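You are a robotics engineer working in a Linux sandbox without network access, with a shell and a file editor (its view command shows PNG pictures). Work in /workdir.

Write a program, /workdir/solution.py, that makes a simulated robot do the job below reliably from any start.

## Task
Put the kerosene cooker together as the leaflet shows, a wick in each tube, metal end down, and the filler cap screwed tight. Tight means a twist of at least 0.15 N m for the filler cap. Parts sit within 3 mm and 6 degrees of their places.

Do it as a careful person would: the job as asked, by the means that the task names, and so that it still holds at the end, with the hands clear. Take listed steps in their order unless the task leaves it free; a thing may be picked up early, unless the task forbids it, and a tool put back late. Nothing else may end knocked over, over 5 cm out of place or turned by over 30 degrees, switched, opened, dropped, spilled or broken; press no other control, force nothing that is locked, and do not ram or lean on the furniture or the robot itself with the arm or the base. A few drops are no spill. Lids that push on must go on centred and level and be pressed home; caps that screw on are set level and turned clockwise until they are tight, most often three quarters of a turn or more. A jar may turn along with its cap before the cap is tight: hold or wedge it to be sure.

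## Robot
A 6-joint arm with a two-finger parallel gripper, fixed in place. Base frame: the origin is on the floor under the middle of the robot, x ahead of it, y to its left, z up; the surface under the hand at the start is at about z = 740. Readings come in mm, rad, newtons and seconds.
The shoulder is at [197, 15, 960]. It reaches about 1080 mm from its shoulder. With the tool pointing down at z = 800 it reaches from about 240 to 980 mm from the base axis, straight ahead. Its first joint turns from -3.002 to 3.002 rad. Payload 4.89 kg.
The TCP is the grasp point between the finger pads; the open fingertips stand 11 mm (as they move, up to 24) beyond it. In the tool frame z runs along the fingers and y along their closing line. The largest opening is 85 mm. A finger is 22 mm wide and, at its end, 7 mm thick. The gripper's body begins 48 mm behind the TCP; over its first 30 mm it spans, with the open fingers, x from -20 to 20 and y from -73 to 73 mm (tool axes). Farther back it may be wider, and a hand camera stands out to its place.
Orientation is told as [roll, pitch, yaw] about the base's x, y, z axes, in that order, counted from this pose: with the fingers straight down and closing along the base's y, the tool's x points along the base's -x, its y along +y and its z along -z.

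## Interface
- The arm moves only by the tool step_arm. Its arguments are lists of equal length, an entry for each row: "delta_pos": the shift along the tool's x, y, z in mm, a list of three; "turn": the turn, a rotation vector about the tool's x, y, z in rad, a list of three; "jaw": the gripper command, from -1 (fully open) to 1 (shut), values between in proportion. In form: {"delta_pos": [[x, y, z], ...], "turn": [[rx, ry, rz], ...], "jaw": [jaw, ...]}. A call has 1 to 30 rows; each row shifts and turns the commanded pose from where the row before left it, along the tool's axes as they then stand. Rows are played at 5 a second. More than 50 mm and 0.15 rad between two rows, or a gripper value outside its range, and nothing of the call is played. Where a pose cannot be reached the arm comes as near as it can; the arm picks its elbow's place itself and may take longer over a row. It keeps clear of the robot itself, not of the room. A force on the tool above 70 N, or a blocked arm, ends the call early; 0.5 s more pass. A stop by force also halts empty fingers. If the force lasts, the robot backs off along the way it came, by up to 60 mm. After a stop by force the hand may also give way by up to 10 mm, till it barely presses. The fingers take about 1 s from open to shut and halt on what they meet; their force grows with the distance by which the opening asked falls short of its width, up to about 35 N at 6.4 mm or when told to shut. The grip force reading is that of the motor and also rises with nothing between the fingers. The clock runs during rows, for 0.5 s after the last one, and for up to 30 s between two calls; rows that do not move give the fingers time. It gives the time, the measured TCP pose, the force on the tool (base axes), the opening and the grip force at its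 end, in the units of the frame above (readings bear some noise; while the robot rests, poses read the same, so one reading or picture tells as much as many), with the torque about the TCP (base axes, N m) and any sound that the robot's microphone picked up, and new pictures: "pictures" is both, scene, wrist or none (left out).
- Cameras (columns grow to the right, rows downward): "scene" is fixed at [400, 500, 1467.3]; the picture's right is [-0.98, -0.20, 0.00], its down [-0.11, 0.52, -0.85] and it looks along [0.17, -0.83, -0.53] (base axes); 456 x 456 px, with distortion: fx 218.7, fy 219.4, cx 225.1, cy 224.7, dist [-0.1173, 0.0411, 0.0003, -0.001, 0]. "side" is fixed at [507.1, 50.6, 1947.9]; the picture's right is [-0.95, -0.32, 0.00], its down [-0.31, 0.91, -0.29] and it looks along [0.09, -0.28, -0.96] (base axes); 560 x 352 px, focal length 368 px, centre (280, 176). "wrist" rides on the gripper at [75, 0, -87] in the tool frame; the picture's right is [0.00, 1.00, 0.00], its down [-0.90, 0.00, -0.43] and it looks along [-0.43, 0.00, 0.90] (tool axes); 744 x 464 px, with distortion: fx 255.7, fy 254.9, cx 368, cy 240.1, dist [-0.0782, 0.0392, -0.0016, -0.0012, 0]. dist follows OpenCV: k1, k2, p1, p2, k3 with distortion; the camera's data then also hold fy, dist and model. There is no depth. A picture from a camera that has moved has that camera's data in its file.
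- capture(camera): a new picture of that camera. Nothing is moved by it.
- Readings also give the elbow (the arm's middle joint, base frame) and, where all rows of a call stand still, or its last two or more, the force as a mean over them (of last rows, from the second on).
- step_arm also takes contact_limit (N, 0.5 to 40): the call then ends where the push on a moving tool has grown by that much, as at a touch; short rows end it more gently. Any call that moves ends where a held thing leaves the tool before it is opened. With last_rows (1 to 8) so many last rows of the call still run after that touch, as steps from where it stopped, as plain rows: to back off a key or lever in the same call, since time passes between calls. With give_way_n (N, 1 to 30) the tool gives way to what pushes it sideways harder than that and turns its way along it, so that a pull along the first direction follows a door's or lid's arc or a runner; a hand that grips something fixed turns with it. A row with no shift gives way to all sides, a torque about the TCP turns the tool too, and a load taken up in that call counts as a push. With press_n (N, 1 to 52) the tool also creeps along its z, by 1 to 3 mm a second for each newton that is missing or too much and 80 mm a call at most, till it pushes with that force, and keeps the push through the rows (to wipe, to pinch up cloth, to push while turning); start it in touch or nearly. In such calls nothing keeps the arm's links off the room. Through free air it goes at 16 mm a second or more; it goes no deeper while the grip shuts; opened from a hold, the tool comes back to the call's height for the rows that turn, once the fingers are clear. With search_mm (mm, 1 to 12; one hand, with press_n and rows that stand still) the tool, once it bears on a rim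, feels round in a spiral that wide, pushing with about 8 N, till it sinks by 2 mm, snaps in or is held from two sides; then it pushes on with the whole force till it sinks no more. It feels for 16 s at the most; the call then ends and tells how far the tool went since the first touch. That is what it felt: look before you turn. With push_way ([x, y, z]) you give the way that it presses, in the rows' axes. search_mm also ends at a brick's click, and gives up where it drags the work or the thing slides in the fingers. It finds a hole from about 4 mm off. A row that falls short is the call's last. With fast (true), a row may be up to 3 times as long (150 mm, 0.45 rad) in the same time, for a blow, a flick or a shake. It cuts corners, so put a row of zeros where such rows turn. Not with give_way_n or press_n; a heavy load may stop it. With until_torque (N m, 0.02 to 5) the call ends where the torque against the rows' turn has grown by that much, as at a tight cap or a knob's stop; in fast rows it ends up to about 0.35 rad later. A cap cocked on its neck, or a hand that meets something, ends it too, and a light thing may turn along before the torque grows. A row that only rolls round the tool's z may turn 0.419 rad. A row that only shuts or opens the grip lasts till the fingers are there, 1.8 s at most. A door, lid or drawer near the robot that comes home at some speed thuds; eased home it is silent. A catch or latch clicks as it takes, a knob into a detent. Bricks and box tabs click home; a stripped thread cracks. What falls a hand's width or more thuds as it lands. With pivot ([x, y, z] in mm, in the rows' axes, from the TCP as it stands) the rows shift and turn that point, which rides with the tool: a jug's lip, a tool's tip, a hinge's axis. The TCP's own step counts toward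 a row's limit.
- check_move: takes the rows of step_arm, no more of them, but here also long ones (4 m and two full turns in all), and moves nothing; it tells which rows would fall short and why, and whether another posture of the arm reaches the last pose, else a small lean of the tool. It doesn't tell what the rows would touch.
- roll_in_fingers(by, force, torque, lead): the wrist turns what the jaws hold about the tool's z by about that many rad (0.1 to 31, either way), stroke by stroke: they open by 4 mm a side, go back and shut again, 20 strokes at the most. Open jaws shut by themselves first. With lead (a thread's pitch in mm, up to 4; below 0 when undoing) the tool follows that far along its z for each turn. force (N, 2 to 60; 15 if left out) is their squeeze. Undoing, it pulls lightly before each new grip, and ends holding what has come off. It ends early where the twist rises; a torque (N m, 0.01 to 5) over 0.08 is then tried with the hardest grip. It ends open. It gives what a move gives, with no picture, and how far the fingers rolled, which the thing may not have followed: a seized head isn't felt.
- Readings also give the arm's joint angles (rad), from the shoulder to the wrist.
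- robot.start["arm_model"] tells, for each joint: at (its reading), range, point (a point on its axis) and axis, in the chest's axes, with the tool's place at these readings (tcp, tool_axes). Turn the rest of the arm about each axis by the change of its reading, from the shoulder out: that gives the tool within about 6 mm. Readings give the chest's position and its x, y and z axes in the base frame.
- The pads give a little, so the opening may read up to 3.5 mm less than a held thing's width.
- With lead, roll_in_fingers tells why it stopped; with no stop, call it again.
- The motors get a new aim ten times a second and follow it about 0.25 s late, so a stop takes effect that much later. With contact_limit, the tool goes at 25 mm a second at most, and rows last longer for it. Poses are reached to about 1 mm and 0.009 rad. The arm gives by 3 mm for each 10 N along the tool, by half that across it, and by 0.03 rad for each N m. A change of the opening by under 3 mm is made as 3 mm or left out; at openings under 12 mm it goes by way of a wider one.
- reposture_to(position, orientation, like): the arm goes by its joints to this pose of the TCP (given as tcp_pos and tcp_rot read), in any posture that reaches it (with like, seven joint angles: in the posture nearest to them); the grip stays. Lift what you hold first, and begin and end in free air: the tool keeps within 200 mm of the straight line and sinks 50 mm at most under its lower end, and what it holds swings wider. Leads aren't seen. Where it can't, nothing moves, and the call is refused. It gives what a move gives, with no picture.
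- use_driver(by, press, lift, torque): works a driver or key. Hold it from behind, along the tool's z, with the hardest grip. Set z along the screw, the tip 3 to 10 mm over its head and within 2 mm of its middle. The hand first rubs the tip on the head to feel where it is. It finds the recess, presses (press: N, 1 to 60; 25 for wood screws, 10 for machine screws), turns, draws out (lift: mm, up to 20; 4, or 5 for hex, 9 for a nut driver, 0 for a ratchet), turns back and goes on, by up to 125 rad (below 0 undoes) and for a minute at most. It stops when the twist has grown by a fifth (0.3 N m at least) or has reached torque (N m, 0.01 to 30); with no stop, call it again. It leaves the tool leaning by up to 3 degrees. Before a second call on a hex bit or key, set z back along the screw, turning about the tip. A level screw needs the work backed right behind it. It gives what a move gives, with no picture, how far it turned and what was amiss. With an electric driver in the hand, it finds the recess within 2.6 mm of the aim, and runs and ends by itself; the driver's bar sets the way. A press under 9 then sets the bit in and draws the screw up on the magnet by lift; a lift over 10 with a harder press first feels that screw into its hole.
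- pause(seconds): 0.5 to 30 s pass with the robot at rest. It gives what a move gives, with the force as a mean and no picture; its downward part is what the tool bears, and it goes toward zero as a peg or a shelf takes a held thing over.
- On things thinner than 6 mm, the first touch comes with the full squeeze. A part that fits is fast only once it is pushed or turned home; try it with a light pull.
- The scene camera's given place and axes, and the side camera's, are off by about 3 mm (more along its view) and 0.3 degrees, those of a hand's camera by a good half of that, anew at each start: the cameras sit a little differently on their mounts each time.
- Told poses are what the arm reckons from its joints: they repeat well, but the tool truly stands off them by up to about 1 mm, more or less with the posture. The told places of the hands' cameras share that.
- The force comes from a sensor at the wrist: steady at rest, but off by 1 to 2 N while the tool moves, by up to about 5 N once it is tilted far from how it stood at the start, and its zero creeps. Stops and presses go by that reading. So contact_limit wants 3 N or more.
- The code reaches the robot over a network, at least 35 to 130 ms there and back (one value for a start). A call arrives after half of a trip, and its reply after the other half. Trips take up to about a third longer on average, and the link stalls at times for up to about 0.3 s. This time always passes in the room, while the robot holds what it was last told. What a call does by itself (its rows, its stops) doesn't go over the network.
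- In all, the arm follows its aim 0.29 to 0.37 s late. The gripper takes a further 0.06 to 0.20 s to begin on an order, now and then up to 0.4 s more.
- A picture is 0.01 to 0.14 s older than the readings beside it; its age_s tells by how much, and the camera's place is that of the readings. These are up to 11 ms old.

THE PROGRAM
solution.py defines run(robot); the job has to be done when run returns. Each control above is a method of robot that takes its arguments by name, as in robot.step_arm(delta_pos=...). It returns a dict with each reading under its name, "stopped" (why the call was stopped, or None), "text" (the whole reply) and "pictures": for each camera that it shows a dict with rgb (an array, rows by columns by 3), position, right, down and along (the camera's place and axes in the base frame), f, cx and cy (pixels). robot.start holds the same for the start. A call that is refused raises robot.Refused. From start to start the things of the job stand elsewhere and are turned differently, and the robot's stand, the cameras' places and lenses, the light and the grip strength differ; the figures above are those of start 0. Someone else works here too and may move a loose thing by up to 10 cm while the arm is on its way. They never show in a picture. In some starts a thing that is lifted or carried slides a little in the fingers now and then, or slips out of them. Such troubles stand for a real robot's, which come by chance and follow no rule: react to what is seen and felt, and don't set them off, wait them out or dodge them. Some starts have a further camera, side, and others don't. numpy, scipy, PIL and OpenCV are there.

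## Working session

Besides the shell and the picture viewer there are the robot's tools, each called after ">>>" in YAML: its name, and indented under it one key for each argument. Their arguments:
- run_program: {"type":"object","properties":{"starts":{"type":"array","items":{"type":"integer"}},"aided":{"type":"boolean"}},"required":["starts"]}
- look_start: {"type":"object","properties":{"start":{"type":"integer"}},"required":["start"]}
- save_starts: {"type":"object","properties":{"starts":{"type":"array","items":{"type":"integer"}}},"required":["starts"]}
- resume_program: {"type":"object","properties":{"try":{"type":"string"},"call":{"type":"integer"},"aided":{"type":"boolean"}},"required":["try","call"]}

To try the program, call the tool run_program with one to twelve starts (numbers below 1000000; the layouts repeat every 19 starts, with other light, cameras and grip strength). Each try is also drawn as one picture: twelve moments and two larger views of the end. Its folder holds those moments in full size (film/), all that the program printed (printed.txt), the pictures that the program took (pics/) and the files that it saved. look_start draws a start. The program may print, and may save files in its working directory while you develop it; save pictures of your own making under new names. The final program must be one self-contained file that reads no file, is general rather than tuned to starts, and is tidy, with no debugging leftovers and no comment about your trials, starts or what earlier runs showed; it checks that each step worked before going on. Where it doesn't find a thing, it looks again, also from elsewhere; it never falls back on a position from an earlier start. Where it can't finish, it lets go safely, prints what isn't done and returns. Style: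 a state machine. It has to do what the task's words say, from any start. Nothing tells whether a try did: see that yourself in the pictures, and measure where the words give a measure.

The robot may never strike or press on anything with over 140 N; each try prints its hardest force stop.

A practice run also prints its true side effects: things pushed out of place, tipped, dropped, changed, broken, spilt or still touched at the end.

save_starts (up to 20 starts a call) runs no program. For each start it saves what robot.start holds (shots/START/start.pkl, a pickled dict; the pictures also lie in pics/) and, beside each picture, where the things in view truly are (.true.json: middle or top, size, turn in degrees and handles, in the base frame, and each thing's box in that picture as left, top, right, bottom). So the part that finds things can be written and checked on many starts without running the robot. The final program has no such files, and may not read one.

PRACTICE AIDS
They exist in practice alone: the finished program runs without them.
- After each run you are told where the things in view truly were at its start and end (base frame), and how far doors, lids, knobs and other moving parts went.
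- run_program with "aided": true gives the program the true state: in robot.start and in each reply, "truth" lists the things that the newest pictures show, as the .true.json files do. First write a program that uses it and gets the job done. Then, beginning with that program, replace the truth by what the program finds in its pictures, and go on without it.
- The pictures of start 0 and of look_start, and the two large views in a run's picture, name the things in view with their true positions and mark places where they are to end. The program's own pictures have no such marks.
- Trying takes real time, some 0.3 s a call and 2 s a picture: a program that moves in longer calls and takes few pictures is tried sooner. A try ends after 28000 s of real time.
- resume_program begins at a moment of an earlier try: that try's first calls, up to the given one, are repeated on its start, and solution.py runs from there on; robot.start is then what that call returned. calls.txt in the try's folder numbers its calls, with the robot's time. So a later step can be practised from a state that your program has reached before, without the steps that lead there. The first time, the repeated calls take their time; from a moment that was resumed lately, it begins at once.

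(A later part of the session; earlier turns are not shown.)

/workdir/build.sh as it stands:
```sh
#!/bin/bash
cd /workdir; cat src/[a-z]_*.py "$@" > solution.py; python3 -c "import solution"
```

View /tmp/a.png

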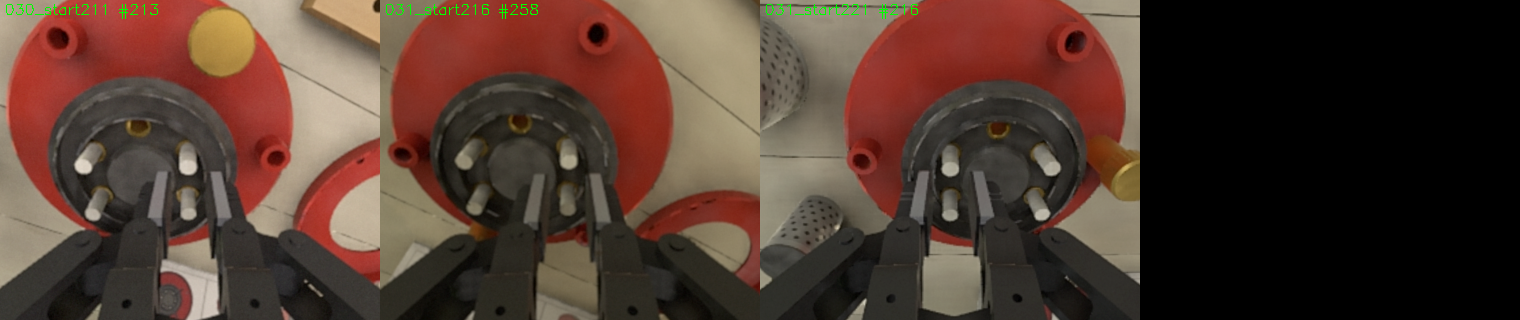

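>>> run_program:
  starts: [224,225,226,227,228,229,230,231]

```text
start 224: the program ran to its end; ended at 814 s after 384 calls; force stops 0; side effects: none; picture: runs/032_start224/film.png
truly, at the start (base frame, mm): stove tank middle [728.0, -233.0, 791.0], turned -135.0 degrees; stove wick middle [732.0, 55.0, 777.0], turned -140.0 degrees; stove wick middle [707.0, 33.0, 777.0], turned -140.0 degrees; stove wick middle [681.0, 11.0, 777.0], turned -140.0 degrees; stove wick middle [655.0, -11.0, 777.0], turned -140.0 degrees; inner burner sleeve middle [528.0, -326.0, 782.0], turned 130.0 degrees; outer burner sleeve middle [402.0, -280.0, 780.0], turned -106.0 degrees; heat shield middle [450.0, -530.0, 785.0], turned -106.0 degrees; stove leg middle [890.0, 220.0, 828.0], turned -136.0 degrees; stove leg middle [858.0, 189.0, 828.0], turned -136.0 degrees; stove leg middle [826.0, 157.0, 828.0], turned -136.0 degrees; top ring middle [940.0, -21.0, 749.0], turned -115.0 degrees; pot grate middle [693.0, -606.0, 754.0], turned -85.0 degrees; fuel strainer middle [526.0, -143.0, 754.0], turned -37.0 degrees; filler cap middle [632.0, -92.0, 748.0], turned -32.0 degrees
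truly, at the end (base frame, mm): stove tank middle [728.0, -233.0, 791.0], turned -135.0 degrees; stove wick middle [694.0, -224.0, 826.0], turned 85.0 degrees; stove wick middle [719.0, -198.0, 826.0], turned 165.0 degrees; stove wick middle [703.0, -259.0, 826.0], turned 155.0 degrees; inner burner sleeve middle [729.0, -233.0, 877.0], turned 155.0 degrees; outer burner sleeve middle [729.0, -234.0, 875.0], turned -81.0 degrees; heat shield middle [728.0, -233.0, 880.0], turned -73.0 degrees; stove leg middle [632.0, -258.0, 875.0], turned -145.0 degrees; stove leg middle [755.0, -137.0, 875.0], turned 115.0 degrees; stove leg middle [799.0, -303.0, 875.0], turned -175.0 degrees; top ring middle [729.0, -234.0, 949.0], turned -136.0 degrees; pot grate middle [729.0, -234.0, 951.0], turned 0.0 degrees; fuel strainer middle [659.0, -164.0, 828.0], turned -48.0 degrees; filler cap middle [659.0, -164.0, 839.0], turned -19.0 degrees; wick holder middle [720.0, 44.0, 753.0], turned -140.0 degrees; leaflet middle [1129.0, -265.0, 873.0], turned -129.0 degrees
Setback: the strainer did not go in.
The cooker is put together and its filler cap is tight.

start 225: the program ran to its end; ended at 874 s after 411 calls; force stops 0; side effects: none; picture: runs/032_start225/film.png
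truly, at the start (base frame, mm): stove tank middle [836.0, -297.0, 791.0], turned 124.0 degrees; stove wick middle [799.0, -72.0, 777.0], turned -137.0 degrees; stove wick middle [774.0, -95.0, 777.0], turned -137.0 degrees; stove wick middle [749.0, -118.0, 777.0], turned -137.0 degrees; stove wick middle [724.0, -141.0, 777.0], turned -137.0 degrees; stove wick middle [699.0, -164.0, 777.0], turned -137.0 degrees; inner burner sleeve middle [681.0, -551.0, 782.0], turned 111.0 degrees; outer burner sleeve middle [509.0, -387.0, 780.0], turned 30.0 degrees; heat shield middle [407.0, -552.0, 785.0], turned -126.0 degrees; stove leg middle [959.0, 125.0, 828.0], turned -126.0 degrees; stove leg middle [933.0, 88.0, 828.0], turned -126.0 degrees; stove leg middle [907.0, 52.0, 828.0], turned -126.0 degrees; top ring middle [1076.0, -50.0, 749.0], turned -48.0 degrees; pot grate middle [613.0, -738.0, 754.0], turned 11.0 degrees; fuel strainer middle [640.0, -407.0, 754.0], turned 47.0 degrees; filler cap middle [572.0, -256.0, 748.0], turned -170.0 degrees
truly, at the end (base frame, mm): stove tank middle [836.0, -297.0, 791.0], turned 124.0 degrees; stove wick middle [820.0, -329.0, 826.0], turned 174.0 degrees; stove wick middle [851.0, -265.0, 826.0], turned 134.0 degrees; inner burner sleeve middle [835.0, -297.0, 877.0], turned 136.0 degrees; outer burner sleeve middle [835.0, -297.0, 875.0], turned 54.0 degrees; heat shield middle [836.0, -297.0, 880.0], turned -91.0 degrees; stove leg middle [753.0, -354.0, 875.0], turned -115.0 degrees; stove leg middle [828.0, -197.0, 875.0], turned 135.0 degrees; stove leg middle [926.0, -341.0, 875.0], turned -175.0 degrees; top ring middle [835.0, -297.0, 949.0], turned 4.0 degrees; pot grate middle [835.0, -297.0, 951.0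], turned 80.0 degrees; fuel strainer middle [916.0, -241.0, 828.0], turned 72.0 degrees; filler cap middle [917.0, -242.0, 839.0], turned -152.0 degrees; wick holder middle [762.0, -106.0, 753.0], turned -137.0 degrees
Setback: the top ring is hard to reach.
Setback: the top ring is hard to reach.
The cooker is put together and its filler cap is tight.

start 226: the program ran to its end; ended at 866 s after 401 calls; force stops 0; side effects: none; picture: runs/032_start226/film.png
truly, at the start (base frame, mm): stove tank middle [622.0, -260.0, 791.0], turned -132.0 degrees; stove wick middle [700.0, 57.0, 777.0], turned -134.0 degrees; stove wick middle [653.0, 8.0, 777.0], turned -134.0 degrees; stove wick middle [629.0, -16.0, 777.0], turned -134.0 degrees; stove wick middle [605.0, -41.0, 777.0], turned -134.0 degrees; stove wick middle [582.0, -65.0, 777.0], turned -134.0 degrees; inner burner sleeve middle [511.0, -440.0, 782.0], turned -142.0 degrees; outer burner sleeve middle [377.0, -401.0, 780.0], turned 4.0 degrees; heat shield middle [294.0, -546.0, 785.0], turned -128.0 degrees; stove leg middle [784.0, 177.0, 828.0], turned -133.0 degrees; stove leg middle [753.0, 145.0, 828.0], turned -133.0 degrees; stove leg middle [723.0, 112.0, 828.0], turned -133.0 degrees; top ring middle [850.0, -59.0, 749.0], turned -124.0 degrees; pot grate middle [556.0, -637.0, 754.0], turned 152.0 degrees; fuel strainer middle [515.0, -55.0, 754.0], turned 52.0 degrees; filler cap middle [505.0, -127.0, 748.0], turned -44.0 degrees
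truly, at the end (base frame, mm): stove tank middle [622.0, -260.0, 791.0], turned -132.0 degrees; stove wick middle [586.0, -252.0, 826.0], turned 57.0 degrees; stove wick middle [597.0, -287.0, 826.0], turned 157.0 degrees; inner burner sleeve middle [622.0, -259.0, 878.0], turned -113.0 degrees; outer burner sleeve middle [621.0, -261.0, 875.0], turned 33.0 degrees; heat shield middle [622.0, -260.0, 880.0], turned -91.0 degrees; stove leg middle [526.0, -291.0, 875.0], turned -143.0 degrees; stove leg middle [643.0, -162.0, 875.0], turned 118.0 degrees; stove leg middle [695.0, -328.0, 875.0], turned 127.0 degrees; top ring middle [620.0, -261.0, 949.0], turned -133.0 degrees; pot grate middle [622.0, -261.0, 952.0], turned -177.0 degrees; fuel strainer middle [550.0, -194.0, 828.0], turned 35.0 degrees; filler cap middle [550.0, -194.0, 839.0], turned -61.0 degrees; wick holder middle [641.0, -4.0, 753.0], turned -134.0 degrees; leaflet middle [1016.0, -334.0, 873.0], turned -150.0 degrees
The cooker is put together and its filler cap is tight.

start 227: the program ran to its end; ended at 890 s after 393 calls; force stops 0; side effects: none; picture: runs/032_start227/film.png
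truly, at the start (base frame, mm): stove tank middle [772.0, -267.0, 791.0], turned -32.0 degrees; stove wick middle [847.0, 78.0, 777.0], turned -137.0 degrees; stove wick middle [822.0, 54.0, 777.0], turned -137.0 degrees; stove wick middle [797.0, 31.0, 777.0], turned -137.0 degrees; stove wick middle [772.0, 8.0, 777.0], turned -137.0 degrees; stove wick middle [747.0, -15.0, 777.0], turned -137.0 degrees; stove wick middle [722.0, -38.0, 777.0], turned -137.0 degrees; inner burner sleeve middle [564.0, -393.0, 782.0], turned 101.0 degrees; outer burner sleeve middle [486.0, -296.0, 780.0], turned -146.0 degrees; heat shield middle [378.0, -489.0, 785.0], turned 105.0 degrees; stove leg middle [942.0, 184.0, 828.0], turned -135.0 degrees; stove leg middle [910.0, 152.0, 828.0], turned -135.0 degrees; stove leg middle [878.0, 120.0, 828.0], turned -135.0 degrees; top ring middle [1033.0, -15.0, 749.0], turned 122.0 degrees; pot grate middle [665.0, -584.0, 754.0], turned -172.0 degrees; fuel strainer middle [662.0, -103.0, 754.0], turned 176.0 degrees
truly, at the end (base frame, mm): stove tank middle [801.0, -211.0, 791.0], turned -32.0 degrees; stove wick middle [770.0, -192.0, 826.0], turned 127.0 degrees; stove wick middle [770.0, -228.0, 826.0], turned 147.0 degrees; stove wick middle [800.0, -247.0, 826.0], turned -162.0 degrees; inner burner sleeve middle [801.0, -211.0, 878.0], turned 125.0 degrees; outer burner sleeve middle [802.0, -211.0, 875.0], turned -127.0 degrees; heat shield middle [801.0, -211.0, 880.0], turned 152.0 degrees; stove leg middle [701.0, -207.0, 875.0], turned -163.0 degrees; stove leg middle [855.0, -127.0, 875.0], turned 98.0 degrees; stove leg middle [848.0, -300.0, 875.0], turned 167.0 degrees; top ring middle [801.0, -211.0, 949.0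], turned -152.0 degrees; pot grate middle [801.0, -211.0, 951.0], turned -77.0 degrees; fuel strainer middle [749.0, -294.0, 828.0], turned 170.0 degrees; filler cap middle [749.0, -294.0, 839.0], turned 114.0 degrees; leaflet middle [1119.0, -318.0, 873.0], turned -136.0 degrees; wick holder middle [785.0, 20.0, 753.0], turned -137.0 degrees
Setback: the tank was not where it was seen.
Setback: the top ring is hard to reach.
The cooker is put together and its filler cap is tight.

start 228: the program ran to its end; ended at 969 s after 459 calls; force stops 0; side effects: none; picture: runs/032_start228/film.png
truly, at the start (base frame, mm): stove tank middle [735.0, -372.0, 791.0], turned -133.0 degrees; stove wick middle [800.0, -47.0, 777.0], turned -144.0 degrees; stove wick middle [772.0, -67.0, 777.0], turned -144.0 degrees; stove wick middle [745.0, -87.0, 777.0], turned -144.0 degrees; stove wick middle [717.0, -107.0, 777.0], turned -144.0 degrees; stove wick middle [690.0, -127.0, 777.0], turned -144.0 degrees; stove wick middle [662.0, -146.0, 777.0], turned -144.0 degrees; inner burner sleeve middle [578.0, -515.0, 782.0], turned -128.0 degrees; outer burner sleeve middle [466.0, -413.0, 780.0], turned -131.0 degrees; heat shield middle [322.0, -577.0, 785.0], turned -172.0 degrees; stove leg middle [908.0, 68.0, 828.0], turned -140.0 degrees; stove leg middle [874.0, 39.0, 828.0], turned -140.0 degrees; stove leg middle [840.0, 10.0, 828.0], turned -140.0 degrees; top ring middle [997.0, -140.0, 749.0], turned -58.0 degrees; pot grate middle [457.0, -762.0, 754.0], turned 16.0 degrees; fuel strainer middle [661.0, -218.0, 754.0], turned 153.0 degrees
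truly, at the end (base frame, mm): stove tank middle [680.0, -394.0, 791.0], turned -133.0 degrees; stove wick middle [645.0, -386.0, 826.0], turned 94.0 degrees; stove wick middle [671.0, -359.0, 826.0], turned 157.0 degrees; stove wick middle [656.0, -420.0, 826.0], turned 156.0 degrees; inner burner sleeve middle [681.0, -394.0, 877.0], turned -61.0 degrees; outer burner sleeve middle [680.0, -395.0, 875.0], turned -113.0 degrees; heat shield middle [680.0, -394.0, 880.0], turned -136.0 degrees; stove leg middle [584.0, -423.0, 875.0], turned -144.0 degrees; stove leg middle [703.0, -297.0, 875.0], turned 117.0 degrees; stove leg middle [753.0, -462.0, 875.0], turned 127.0 degrees; top ring middle [680.0, -395.0, 949.0], turned -134.0 degrees; pot grate middle [680.0, -394.0, 951.0], turned 92.0 degrees; fuel strainer middle [609.0, -326.0, 828.0], turned 157.0 degrees; filler cap middle [609.0, -327.0, 839.0], turned -111.0 degrees; wick holder middle [731.0, -97.0, 753.0], turned -144.0 degrees
Setback: the filler cap could not be found.
Setback: the tank was not where it was seen.
Setback: the wick did not go in.
Setback: the wick did not go in.
Setback: the wick did not go in.
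Setback: the wick did not go in.
Setback: the wick did not go in.
The cooker is put together and its filler cap is tight.

start 229: the program ran to its end; ended at 1157 s after 392 calls; force stops 0; side effects: none; picture: runs/032_start229/film.png
truly, at the start (base frame, mm): stove tank middle [683.0, -399.0, 791.0], turned 136.0 degrees; stove wick middle [631.0, -106.0, 777.0], turned -135.0 degrees; stove wick middle [607.0, -130.0, 777.0], turned -135.0 degrees; stove wick middle [583.0, -154.0, 777.0], turned -135.0 degrees; stove wick middle [559.0, -178.0, 777.0], turned -135.0 degrees; stove wick middle [535.0, -202.0, 777.0], turned -135.0 degrees; stove wick middle [511.0, -226.0, 777.0], turned -135.0 degrees; inner burner sleeve middle [465.0, -500.0, 782.0], turned -110.0 degrees; outer burner sleeve middle [397.0, -411.0, 780.0], turned -134.0 degrees; heat shield middle [312.0, -556.0, 785.0], turned 68.0 degrees; stove leg middle [836.0, 74.0, 828.0], turned -139.0 degrees; stove leg middle [803.0, 44.0, 828.0], turned -139.0 degrees; stove leg middle [769.0, 15.0, 828.0], turned -139.0 degrees; top ring middle [934.0, -99.0, 749.0], turned 36.0 degrees; pot grate middle [441.0, -735.0, 754.0], turned -70.0 degrees; fuel strainer middle [284.0, -423.0, 754.0], turned 46.0 degrees
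truly, at the end (base frame, mm): stove tank middle [683.0, -399.0, 791.0], turned 136.0 degrees; stove wick middle [631.0, -106.0, 777.0], turned -135.0 degrees; stove wick middle [607.0, -130.0, 777.0], turned -135.0 degrees; stove wick middle [583.0, -154.0, 777.0], turned -135.0 degrees; stove wick middle [559.0, -178.0, 777.0], turned -135.0 degrees; stove wick middle [535.0, -202.0, 777.0], turned -135.0 degrees; stove wick middle [511.0, -226.0, 777.0], turned -135.0 degrees; inner burner sleeve middle [465.0, -500.0, 782.0], turned -110.0 degrees; outer burner sleeve middle [397.0, -411.0, 780.0], turned -134.0 degrees; heat shield middle [269.0, -525.0, 785.0], turned 67.0 degrees; stove leg middle [836.0, 74.0, 828.0], turned -139.0 degrees; stove leg middle [803.0, 44.0, 828.0], turned -139.0 degrees; stove leg middle [769.0, 15.0, 828.0], turned -139.0 degrees; top ring middle [934.0, -99.0, 749.0], turned 36.0 degrees; pot grate middle [441.0, -735.0, 754.0], turned -70.0 degrees; fuel strainer middle [284.0, -423.0, 754.0], turned 46.0 degrees
Setback: the fingers missed the strainer.
Setback: the fingers missed the strainer.
Setback: the fingers missed the strainer.
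Setback: the hand met something.
Setback: the fingers missed the strainer.
Setback: the fingers missed the strainer.
Setback: the fingers missed the strainer.
Setback: the fingers missed the strainer.
Setback: the fingers missed the strainer.
Setback: the fingers missed the strainer.
Setback: the fingers missed the strainer.
Setback: the fingers missed the strainer.
Setback: the fingers missed the strainer.
Setback: the fingers missed the strainer.
Setback: the fingers missed the strainer.
Setback: the fingers missed the strainer.
Setback: the fingers missed the strainer.
Stopped: the fingers missed the strainer. Not put in: strainer, filler cap, wick, wick, wick, wick, wick, wick, inner sleeve, outer sleeve, heat shield, leg, leg, leg, top ring, grate.

start 230: the program ran to its end; ended at 805 s after 374 calls; force stops 0; side effects: none; picture: runs/032_start230/film.png
truly, at the start (base frame, mm): stove tank middle [777.0, -333.0, 791.0], turned -141.0 degrees; stove wick middle [831.0, -23.0, 777.0], turned -133.0 degrees; stove wick middle [738.0, -123.0, 777.0], turned -133.0 degrees; stove wick middle [715.0, -148.0, 777.0], turned -133.0 degrees; inner burner sleeve middle [721.0, -555.0, 782.0], turned 45.0 degrees; outer burner sleeve middle [496.0, -416.0, 780.0], turned 1.0 degrees; heat shield middle [340.0, -562.0, 785.0], turned -15.0 degrees; stove leg middle [979.0, 128.0, 828.0], turned -143.0 degrees; stove leg middle [943.0, 101.0, 828.0], turned -143.0 degrees; stove leg middle [907.0, 74.0, 828.0], turned -143.0 degrees; top ring middle [993.0, -111.0, 749.0], turned -136.0 degrees; pot grate middle [604.0, -661.0, 754.0], turned 127.0 degrees; fuel strainer middle [582.0, -272.0, 754.0], turned -93.0 degrees; filler cap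 middle [634.0, -225.0, 748.0], turned -15.0 degrees; wick holder middle [773.0, -86.0, 753.0], turned -133.0 degrees
truly, at the end (base frame, mm): stove tank middle [777.0, -333.0, 791.0], turned -141.0 degrees; stove wick middle [744.0, -321.0, 826.0], turned 129.0 degrees; stove wick middle [771.0, -297.0, 826.0], turned 161.0 degrees; stove wick middle [750.0, -356.0, 826.0], turned 149.0 degrees; inner burner sleeve middle [777.0, -333.0, 878.0], turned 65.0 degrees; outer burner sleeve middle [777.0, -334.0, 875.0], turned 20.0 degrees; heat shield middle [777.0, -333.0, 880.0], turned 22.0 degrees; stove leg middle [679.0, -349.0, 875.0], turned -151.0 degrees; stove leg middle [813.0, -239.0, 875.0], turned 129.0 degrees; stove leg middle [840.0, -410.0, 875.0], turned -110.0 degrees; top ring middle [777.0, -333.0, 949.0], turned -140.0 degrees; pot grate middle [777.0, -333.0, 951.0], turned 175.0 degrees; fuel strainer middle [715.0, -257.0, 828.0], turned -86.0 degrees; filler cap middle [715.0, -257.0, 839.0], turned -30.0 degrees; wick holder middle [773.0, -86.0, 753.0], turned -133.0 degrees; leaflet middle [1150.0, -355.0, 873.0], turned -136.0 degrees
The cooker is put together and its filler cap is tight.

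start 231: the program ran to its end; ended at 121 s after 50 calls; force stops 0; side effects: none; picture: runs/032_start231/film.png
truly, at the start (base frame, mm): stove tank middle [679.0, -218.0, 791.0], turned -137.0 degrees; stove wick middle [683.0, 41.0, 777.0], turned -144.0 degrees; stove wick middle [655.0, 21.0, 777.0], turned -144.0 degrees; stove wick middle [627.0, 1.0, 777.0], turned -144.0 degrees; stove wick middle [600.0, -18.0, 777.0], turned -144.0 degrees; stove wick middle [572.0, -38.0, 777.0], turned -144.0 degrees; stove wick middle [544.0, -58.0, 777.0], turned -144.0 degrees; inner burner sleeve middle [609.0, -421.0, 782.0], turned 33.0 degrees; outer burner sleeve middle [433.0, -298.0, 780.0], turned -139.0 degrees; heat shield middle [258.0, -437.0, 785.0], turned -135.0 degrees; stove leg middle [867.0, 216.0, 828.0], turned -147.0 degrees; stove leg middle [830.0, 191.0, 828.0], turned -147.0 degrees; stove leg middle [792.0, 166.0, 828.0], turned -147.0 degrees; top ring middle [945.0, 28.0, 749.0], turned 48.0 degrees; pot grate middle [452.0, -555.0, 754.0], turned -6.0 degrees; fuel strainer middle [551.0, -386.0, 754.0], turned 146.0 degrees
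truly, at the end (base frame, mm): stove tank middle [679.0, -218.0, 791.0], turned -137.0 degrees; inner burner sleeve middle [609.0, -421.0, 782.0], turned 33.0 degrees; outer burner sleeve middle [433.0, -298.0, 780.0], turned -139.0 degrees; heat shield middle [258.0, -437.0, 785.0], turned -135.0 degrees; stove leg middle [867.0, 216.0, 828.0], turned -147.0 degrees; stove leg middle [830.0, 191.0, 828.0], turned -147.0 degrees; stove leg middle [792.0, 166.0, 828.0], turned -147.0 degrees; top ring middle [945.0, 28.0, 749.0], turned 48.0 degrees; pot grate middle [452.0, -555.0, 754.0], turned -6.0 degrees; fuel strainer middle [551.0, -386.0, 754.0], turned 146.0 degrees; filler cap middle [878.0, -181.0, 748.0], turned 106.0 degrees
Setback: the filler cap could not be found.
Setback: the filler cap could not be found.
Stopped: the filler cap could not be found. Not put in: strainer, filler cap, wick, wick, wick, wick, wick, wick, inner sleeve, outer sleeve, heat shield, leg, leg, leg, top ring, grate.
```

```bash
cd /workdir; wc -l src/*; cat dev.py | head -70; cat lg.sh sh.sh; cat off.py
```

```text
  137 src/a_geometry.py
  161 src/b_arm.py
  224 src/c_vision.py
  336 src/d_parts.py
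  237 src/e_bench.py
  195 src/f_search.py
  582 src/g_job.py
 1872 total


import pickle, os, time, builtins
np.set_printoptions(precision=1, suppress=True, linewidth=200)
NAMES = {'stove tank': TANK, 'fuel strainer': STRAINER, 'filler cap': CAP, 'stove wick': WICK, 'inner burner sleeve': INNER,
         'outer burner sleeve': OUTER, 'heat shield': SHIELD, 'stove leg': LEG, 'top ring': RING, 'pot grate': GRATE, 'wick holder': WICK_HOLDER, 'leg holder': LEG_HOLDER}
KINDS = {k.name: k for k in NAMES.values()}
LOG = []
def note(*a):
    if not LOG: LOG.append(open('log.txt', 'w'))
    LOG[0].write(' '.join(map(str, a)) + '\n'); LOG[0].flush()
class Spy:
    def __init__(s, robot): s.r = robot; s.start = robot.start; s.n = 0; s.truth = robot.start.get('truth', []); s.t = 0; s.Refused = getattr(robot, 'Refused', Exception)
    def __getattr__(s, k):
        def f(**kw):
            r = getattr(s.r, k)(**kw); s.n += 1; s.t = r.get('time_s', s.t)
            if k == 'capture': s.truth = r.get('truth', [])
            if r.get('stopped') and 'force on the tool changed' not in r['stopped'] and 'torque asked' not in r['stopped']: note('   ! call', s.n, k, r['stopped'][:110])
            for key in r:
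                if 'out of reach' in key: note('   ! call', s.n, key[:90], str(r[key])[:100])
                if 'sound' in key or 'heard' in key: note('   ! sound', s.n, r[key])
            return r
        return f
class Dev(Job):
    def __init__(s, robot):
        s.spy = Spy(robot); Job.__init__(s, s.spy); s.records = []
    def look(s):
        import sys
        v = Job.look(s); a = s.arm
        s.records.append(dict(n=s.spy.n, by=sys._getframe(1).f_code.co_name, pic=s.pic, tool=(a.pose.p, a.pose.R), width=a.width, truth=s.spy.truth, state=s.dump()))
        return v
    def dump(s):
        P = lambda p: None if p is None else (p.p.copy(), p.R.copy())
        T = s.bench.things; I = lambda t: T.index(t) if t in T else None
        return dict(things=[(t.kind.name, P(t.pose), P(t.seat), I(t.base)) for t in T], mount=P(s.mount), to_do=[k.name for k in s.to_do], table=TABLE,
                    part=I(s.part), grip=P(s.grip), held=P(s.held), seat=P(s.seat), rest=P(s.rest), turning=s.turning, ground=s.bench.ground, misses=s.misses, tight=s.tight)
    def restore(s, d):
        P = lambda p: None if p is None else Pose(*p)
        T = s.bench.things = [Thing(KINDS[n], P(p)) for n, p, _, _ in d['things']]
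        for t, (n, p, seat, base) in zip(T, d['things']):
            if base is not None: t.put_on(T[base], P(seat)); t.pose = P(p)
            if n == 'tank': s.bench.tank = t
        for k in ('mount', 'grip', 'held', 'seat', 'rest'): setattr(s, k, P(d.get(k)))
        s.turning = d.get('turning', False); s.bench.ground = d.get('ground')
        if s.bench.ground is None and T: s.bench.mark_ground()
        s.to_do = [KINDS[n] for n in d['to_do']]; s.misses = d['misses']; s.tight = d.get('tight', False)
        s.part = None if d['part'] is None else T[d['part']]
    def nearest(s, thing, pose=None):
        c = (pose or thing.pose).at(thing.kind.height / 2 * Z)
        L = [t for t in s.spy.truth if NAMES.get(t['name']) is thing.kind]
        return min(L, key=lambda t: np.linalg.norm(t['centre'] - c)) if L else None
    def log(s, tag, fit=None, thing=None, frame=None, **kw):
        a = s.arm; out = f'{s.spy.n:4d} {s.spy.t:6.1f} {tag}'
        if fit is not None:
            R = frame.R if frame else np.eye(3)
            out += f' q {fit.quality:.2f} n {fit.count} sx {fit.spread[0]:.1f} d {(fit.pose.p - thing.pose.p) @ R} r {np.degrees(turn_vector(fit.pose.R @ thing.pose.R.T)) @ R}'
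            t = s.nearest(thing, fit.pose)
            if t: out += f" | true-fit {t['centre'] - fit.pose.at(thing.kind.height / 2 * Z)} tilt {t['tilt']} ({np.degrees(fit.pose.tilt):.1f}) z {t['foot_top_z']}"
        elif not tag.startswith(('choose', 'carry', 'found')):
            out += f" p {a.pose.p} F {a.reply['ft_force']} w {a.width} g {a.reply['grasp_force']}"
        for k, v in kw.items(): out += f' {k} {np.round(v, 2) if not isinstance(v, (str, bool)) else v}'
        note(out)
    def save(s):
        for r in s.records: r['pic'] = {k: v for k, v in r['pic'].items() if k != 'rgb'}
        pickle.dump(s.records, open('records.pkl', 'wb'))
_picture = Arm.picture
def _keep(arm):
    Dev.pic = _picture(arm); return Dev.pic
Arm.picture = _keep
def run(robot):
#!/bin/bash
# lg.sh RUN : setbacks and stops of each start of a run
cd /workdir; for d in runs/$1_*; do echo "== $d $(tail -1 $d/log.txt | cut -c1-12) $(tail -1 $d/printed.txt | cut -c1-110)"; grep -E '!!|! call|! sound' $d/log.txt | sed -E 's/ p \[.*//; s/; the commanded.*//' | cut -c1-120 | head -${2:-8}; done
#!/bin/bash
# sh.sh RUN_start from to [width] : log lines between two call numbers
cd /workdir; d=$(ls -d runs/${1/_start/_}* runs/$1* runs/${1/_/_start} 2>/dev/null | head -1)
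awk -v a=$2 -v b=$3 '{n=($1=="!")?$3:$1} n>=a && n<=b' $d/log.txt | cut -c1-${4:-170}
# offline replay of Job's vision methods on run-013+ records (needs ./build.sh dev.py)
import sys, glob; sys.path.insert(0, '/workdir')
from solution import *
import solution
solution.note = lambda *a: None
class Stub:
    start = pickle.load(open('/workdir/shots/0/start.pkl', 'rb'))
def records(run):
    R = pickle.load(open(f'/workdir/runs/{run}/records.pkl', 'rb'))
    files = [f for f in sorted(glob.glob(f'/workdir/runs/{run}/pics/*_wrist.png'), key=lambda f: int(f.split('/')[-1].split('_')[0])) if not f.endswith('/000_wrist.png')]
    for r, f in zip(R, files): r['file'] = f; r['run'] = run
    return R
def runs(*pre): return [p.split('/')[-1] for k in pre for p in sorted(glob.glob(f'/workdir/runs/{k}*')) if os.path.exists(p + '/records.pkl')]
def at(r):
    """A job in the record's state (table error taken out) and the record's view."""
    j = Dev(Stub()); j.restore(r['state']); j.spy.truth = r['truth']; dz = TABLE - r['state']['table']
    j.log = lambda *a, **k: j.logged.append((a, k)); j.logged = []
    j.arm.pose = j.arm.aim = Pose(*r['tool']); j.arm.width = r['width']
    j.mount = j.mount.shifted(-dz * np.array([0, -0.43, 0.9]))
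    for t in j.bench.things:
        if not t.base:
            U, _, V = np.linalg.svd(t.pose.R); t.place(Pose([*t.pose.p[:2], TABLE if t.pose.tilt < .3 and t.pose.p[2] < 750 else t.pose.p[2] + dz], U @ V))
    if j.held:
        j.held = j.held.shifted(j.arm.pose.R.T @ Z * dz); j.part.pose = j.arm.pose * j.held
    pic = dict(r['pic'], rgb=cv2.imread(r['file'])[..., ::-1].copy())
    return j, View(pic, j.mount, j.arm.pose, r['width'])
def err(j, thing, pose=None):
    pose = pose or thing.pose; t = j.nearest(thing, pose)
    return None if t is None else np.array(t['centre']) - pose.at(TRUE_H.get(thing.kind, thing.kind.height) / 2 * Z)
TRUE_H = {INNER: 84, CAP: 17, GRATE: 29}
def draw(view, items, scale=2, box=None, gain=1.3):
    im = (255 * (view.rgb[..., ::-1] / 255) ** (1 / gain)).astype(np.uint8); im = cv2.resize(im, None, fx=scale, fy=scale, interpolation=cv2.INTER_CUBIC)
    for thing, pose, blockers in items:
        e = Edges(view, thing, pose, blockers)
        if len(e.uv):
            off, w = e.search(1.5)
            for uv, o, k in zip(e.uv, off, w):
                cv2.circle(im, tuple(((uv + .5) * scale).astype(int)), 1, (0, 255, 0) if k > .5 and abs(o) < .9 else (255, 0, 255), -1)
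    if box: im = im[max(int(box[1] * scale), 0):int(box[3] * scale), max(int(box[0] * scale), 0):int(box[2] * scale)]
    return im
def sheet(ims, cols, out='/tmp/a.png'):
    h = max(i.shape[0] for i in ims); w = max(i.shape[1] for i in ims)
    ims = [cv2.copyMakeBorder(i, 0, h - i.shape[0], 0, w - i.shape[1], 0) for i in ims]
    while len(ims) % cols: ims.append(np.zeros_like(ims[0]))
    cv2.imwrite(out, np.vstack([np.hstack(ims[i:i + cols]) for i in range(0, len(ims), cols)]))
def first_aims(*pre):
    for run in runs(*pre):
        R = records(run)
        for p, r in zip(R, R[1:]):
            if r['by'] == 'aim' and (p['state']['held'] is None or p['by'] == 'look_from'): yield r
```

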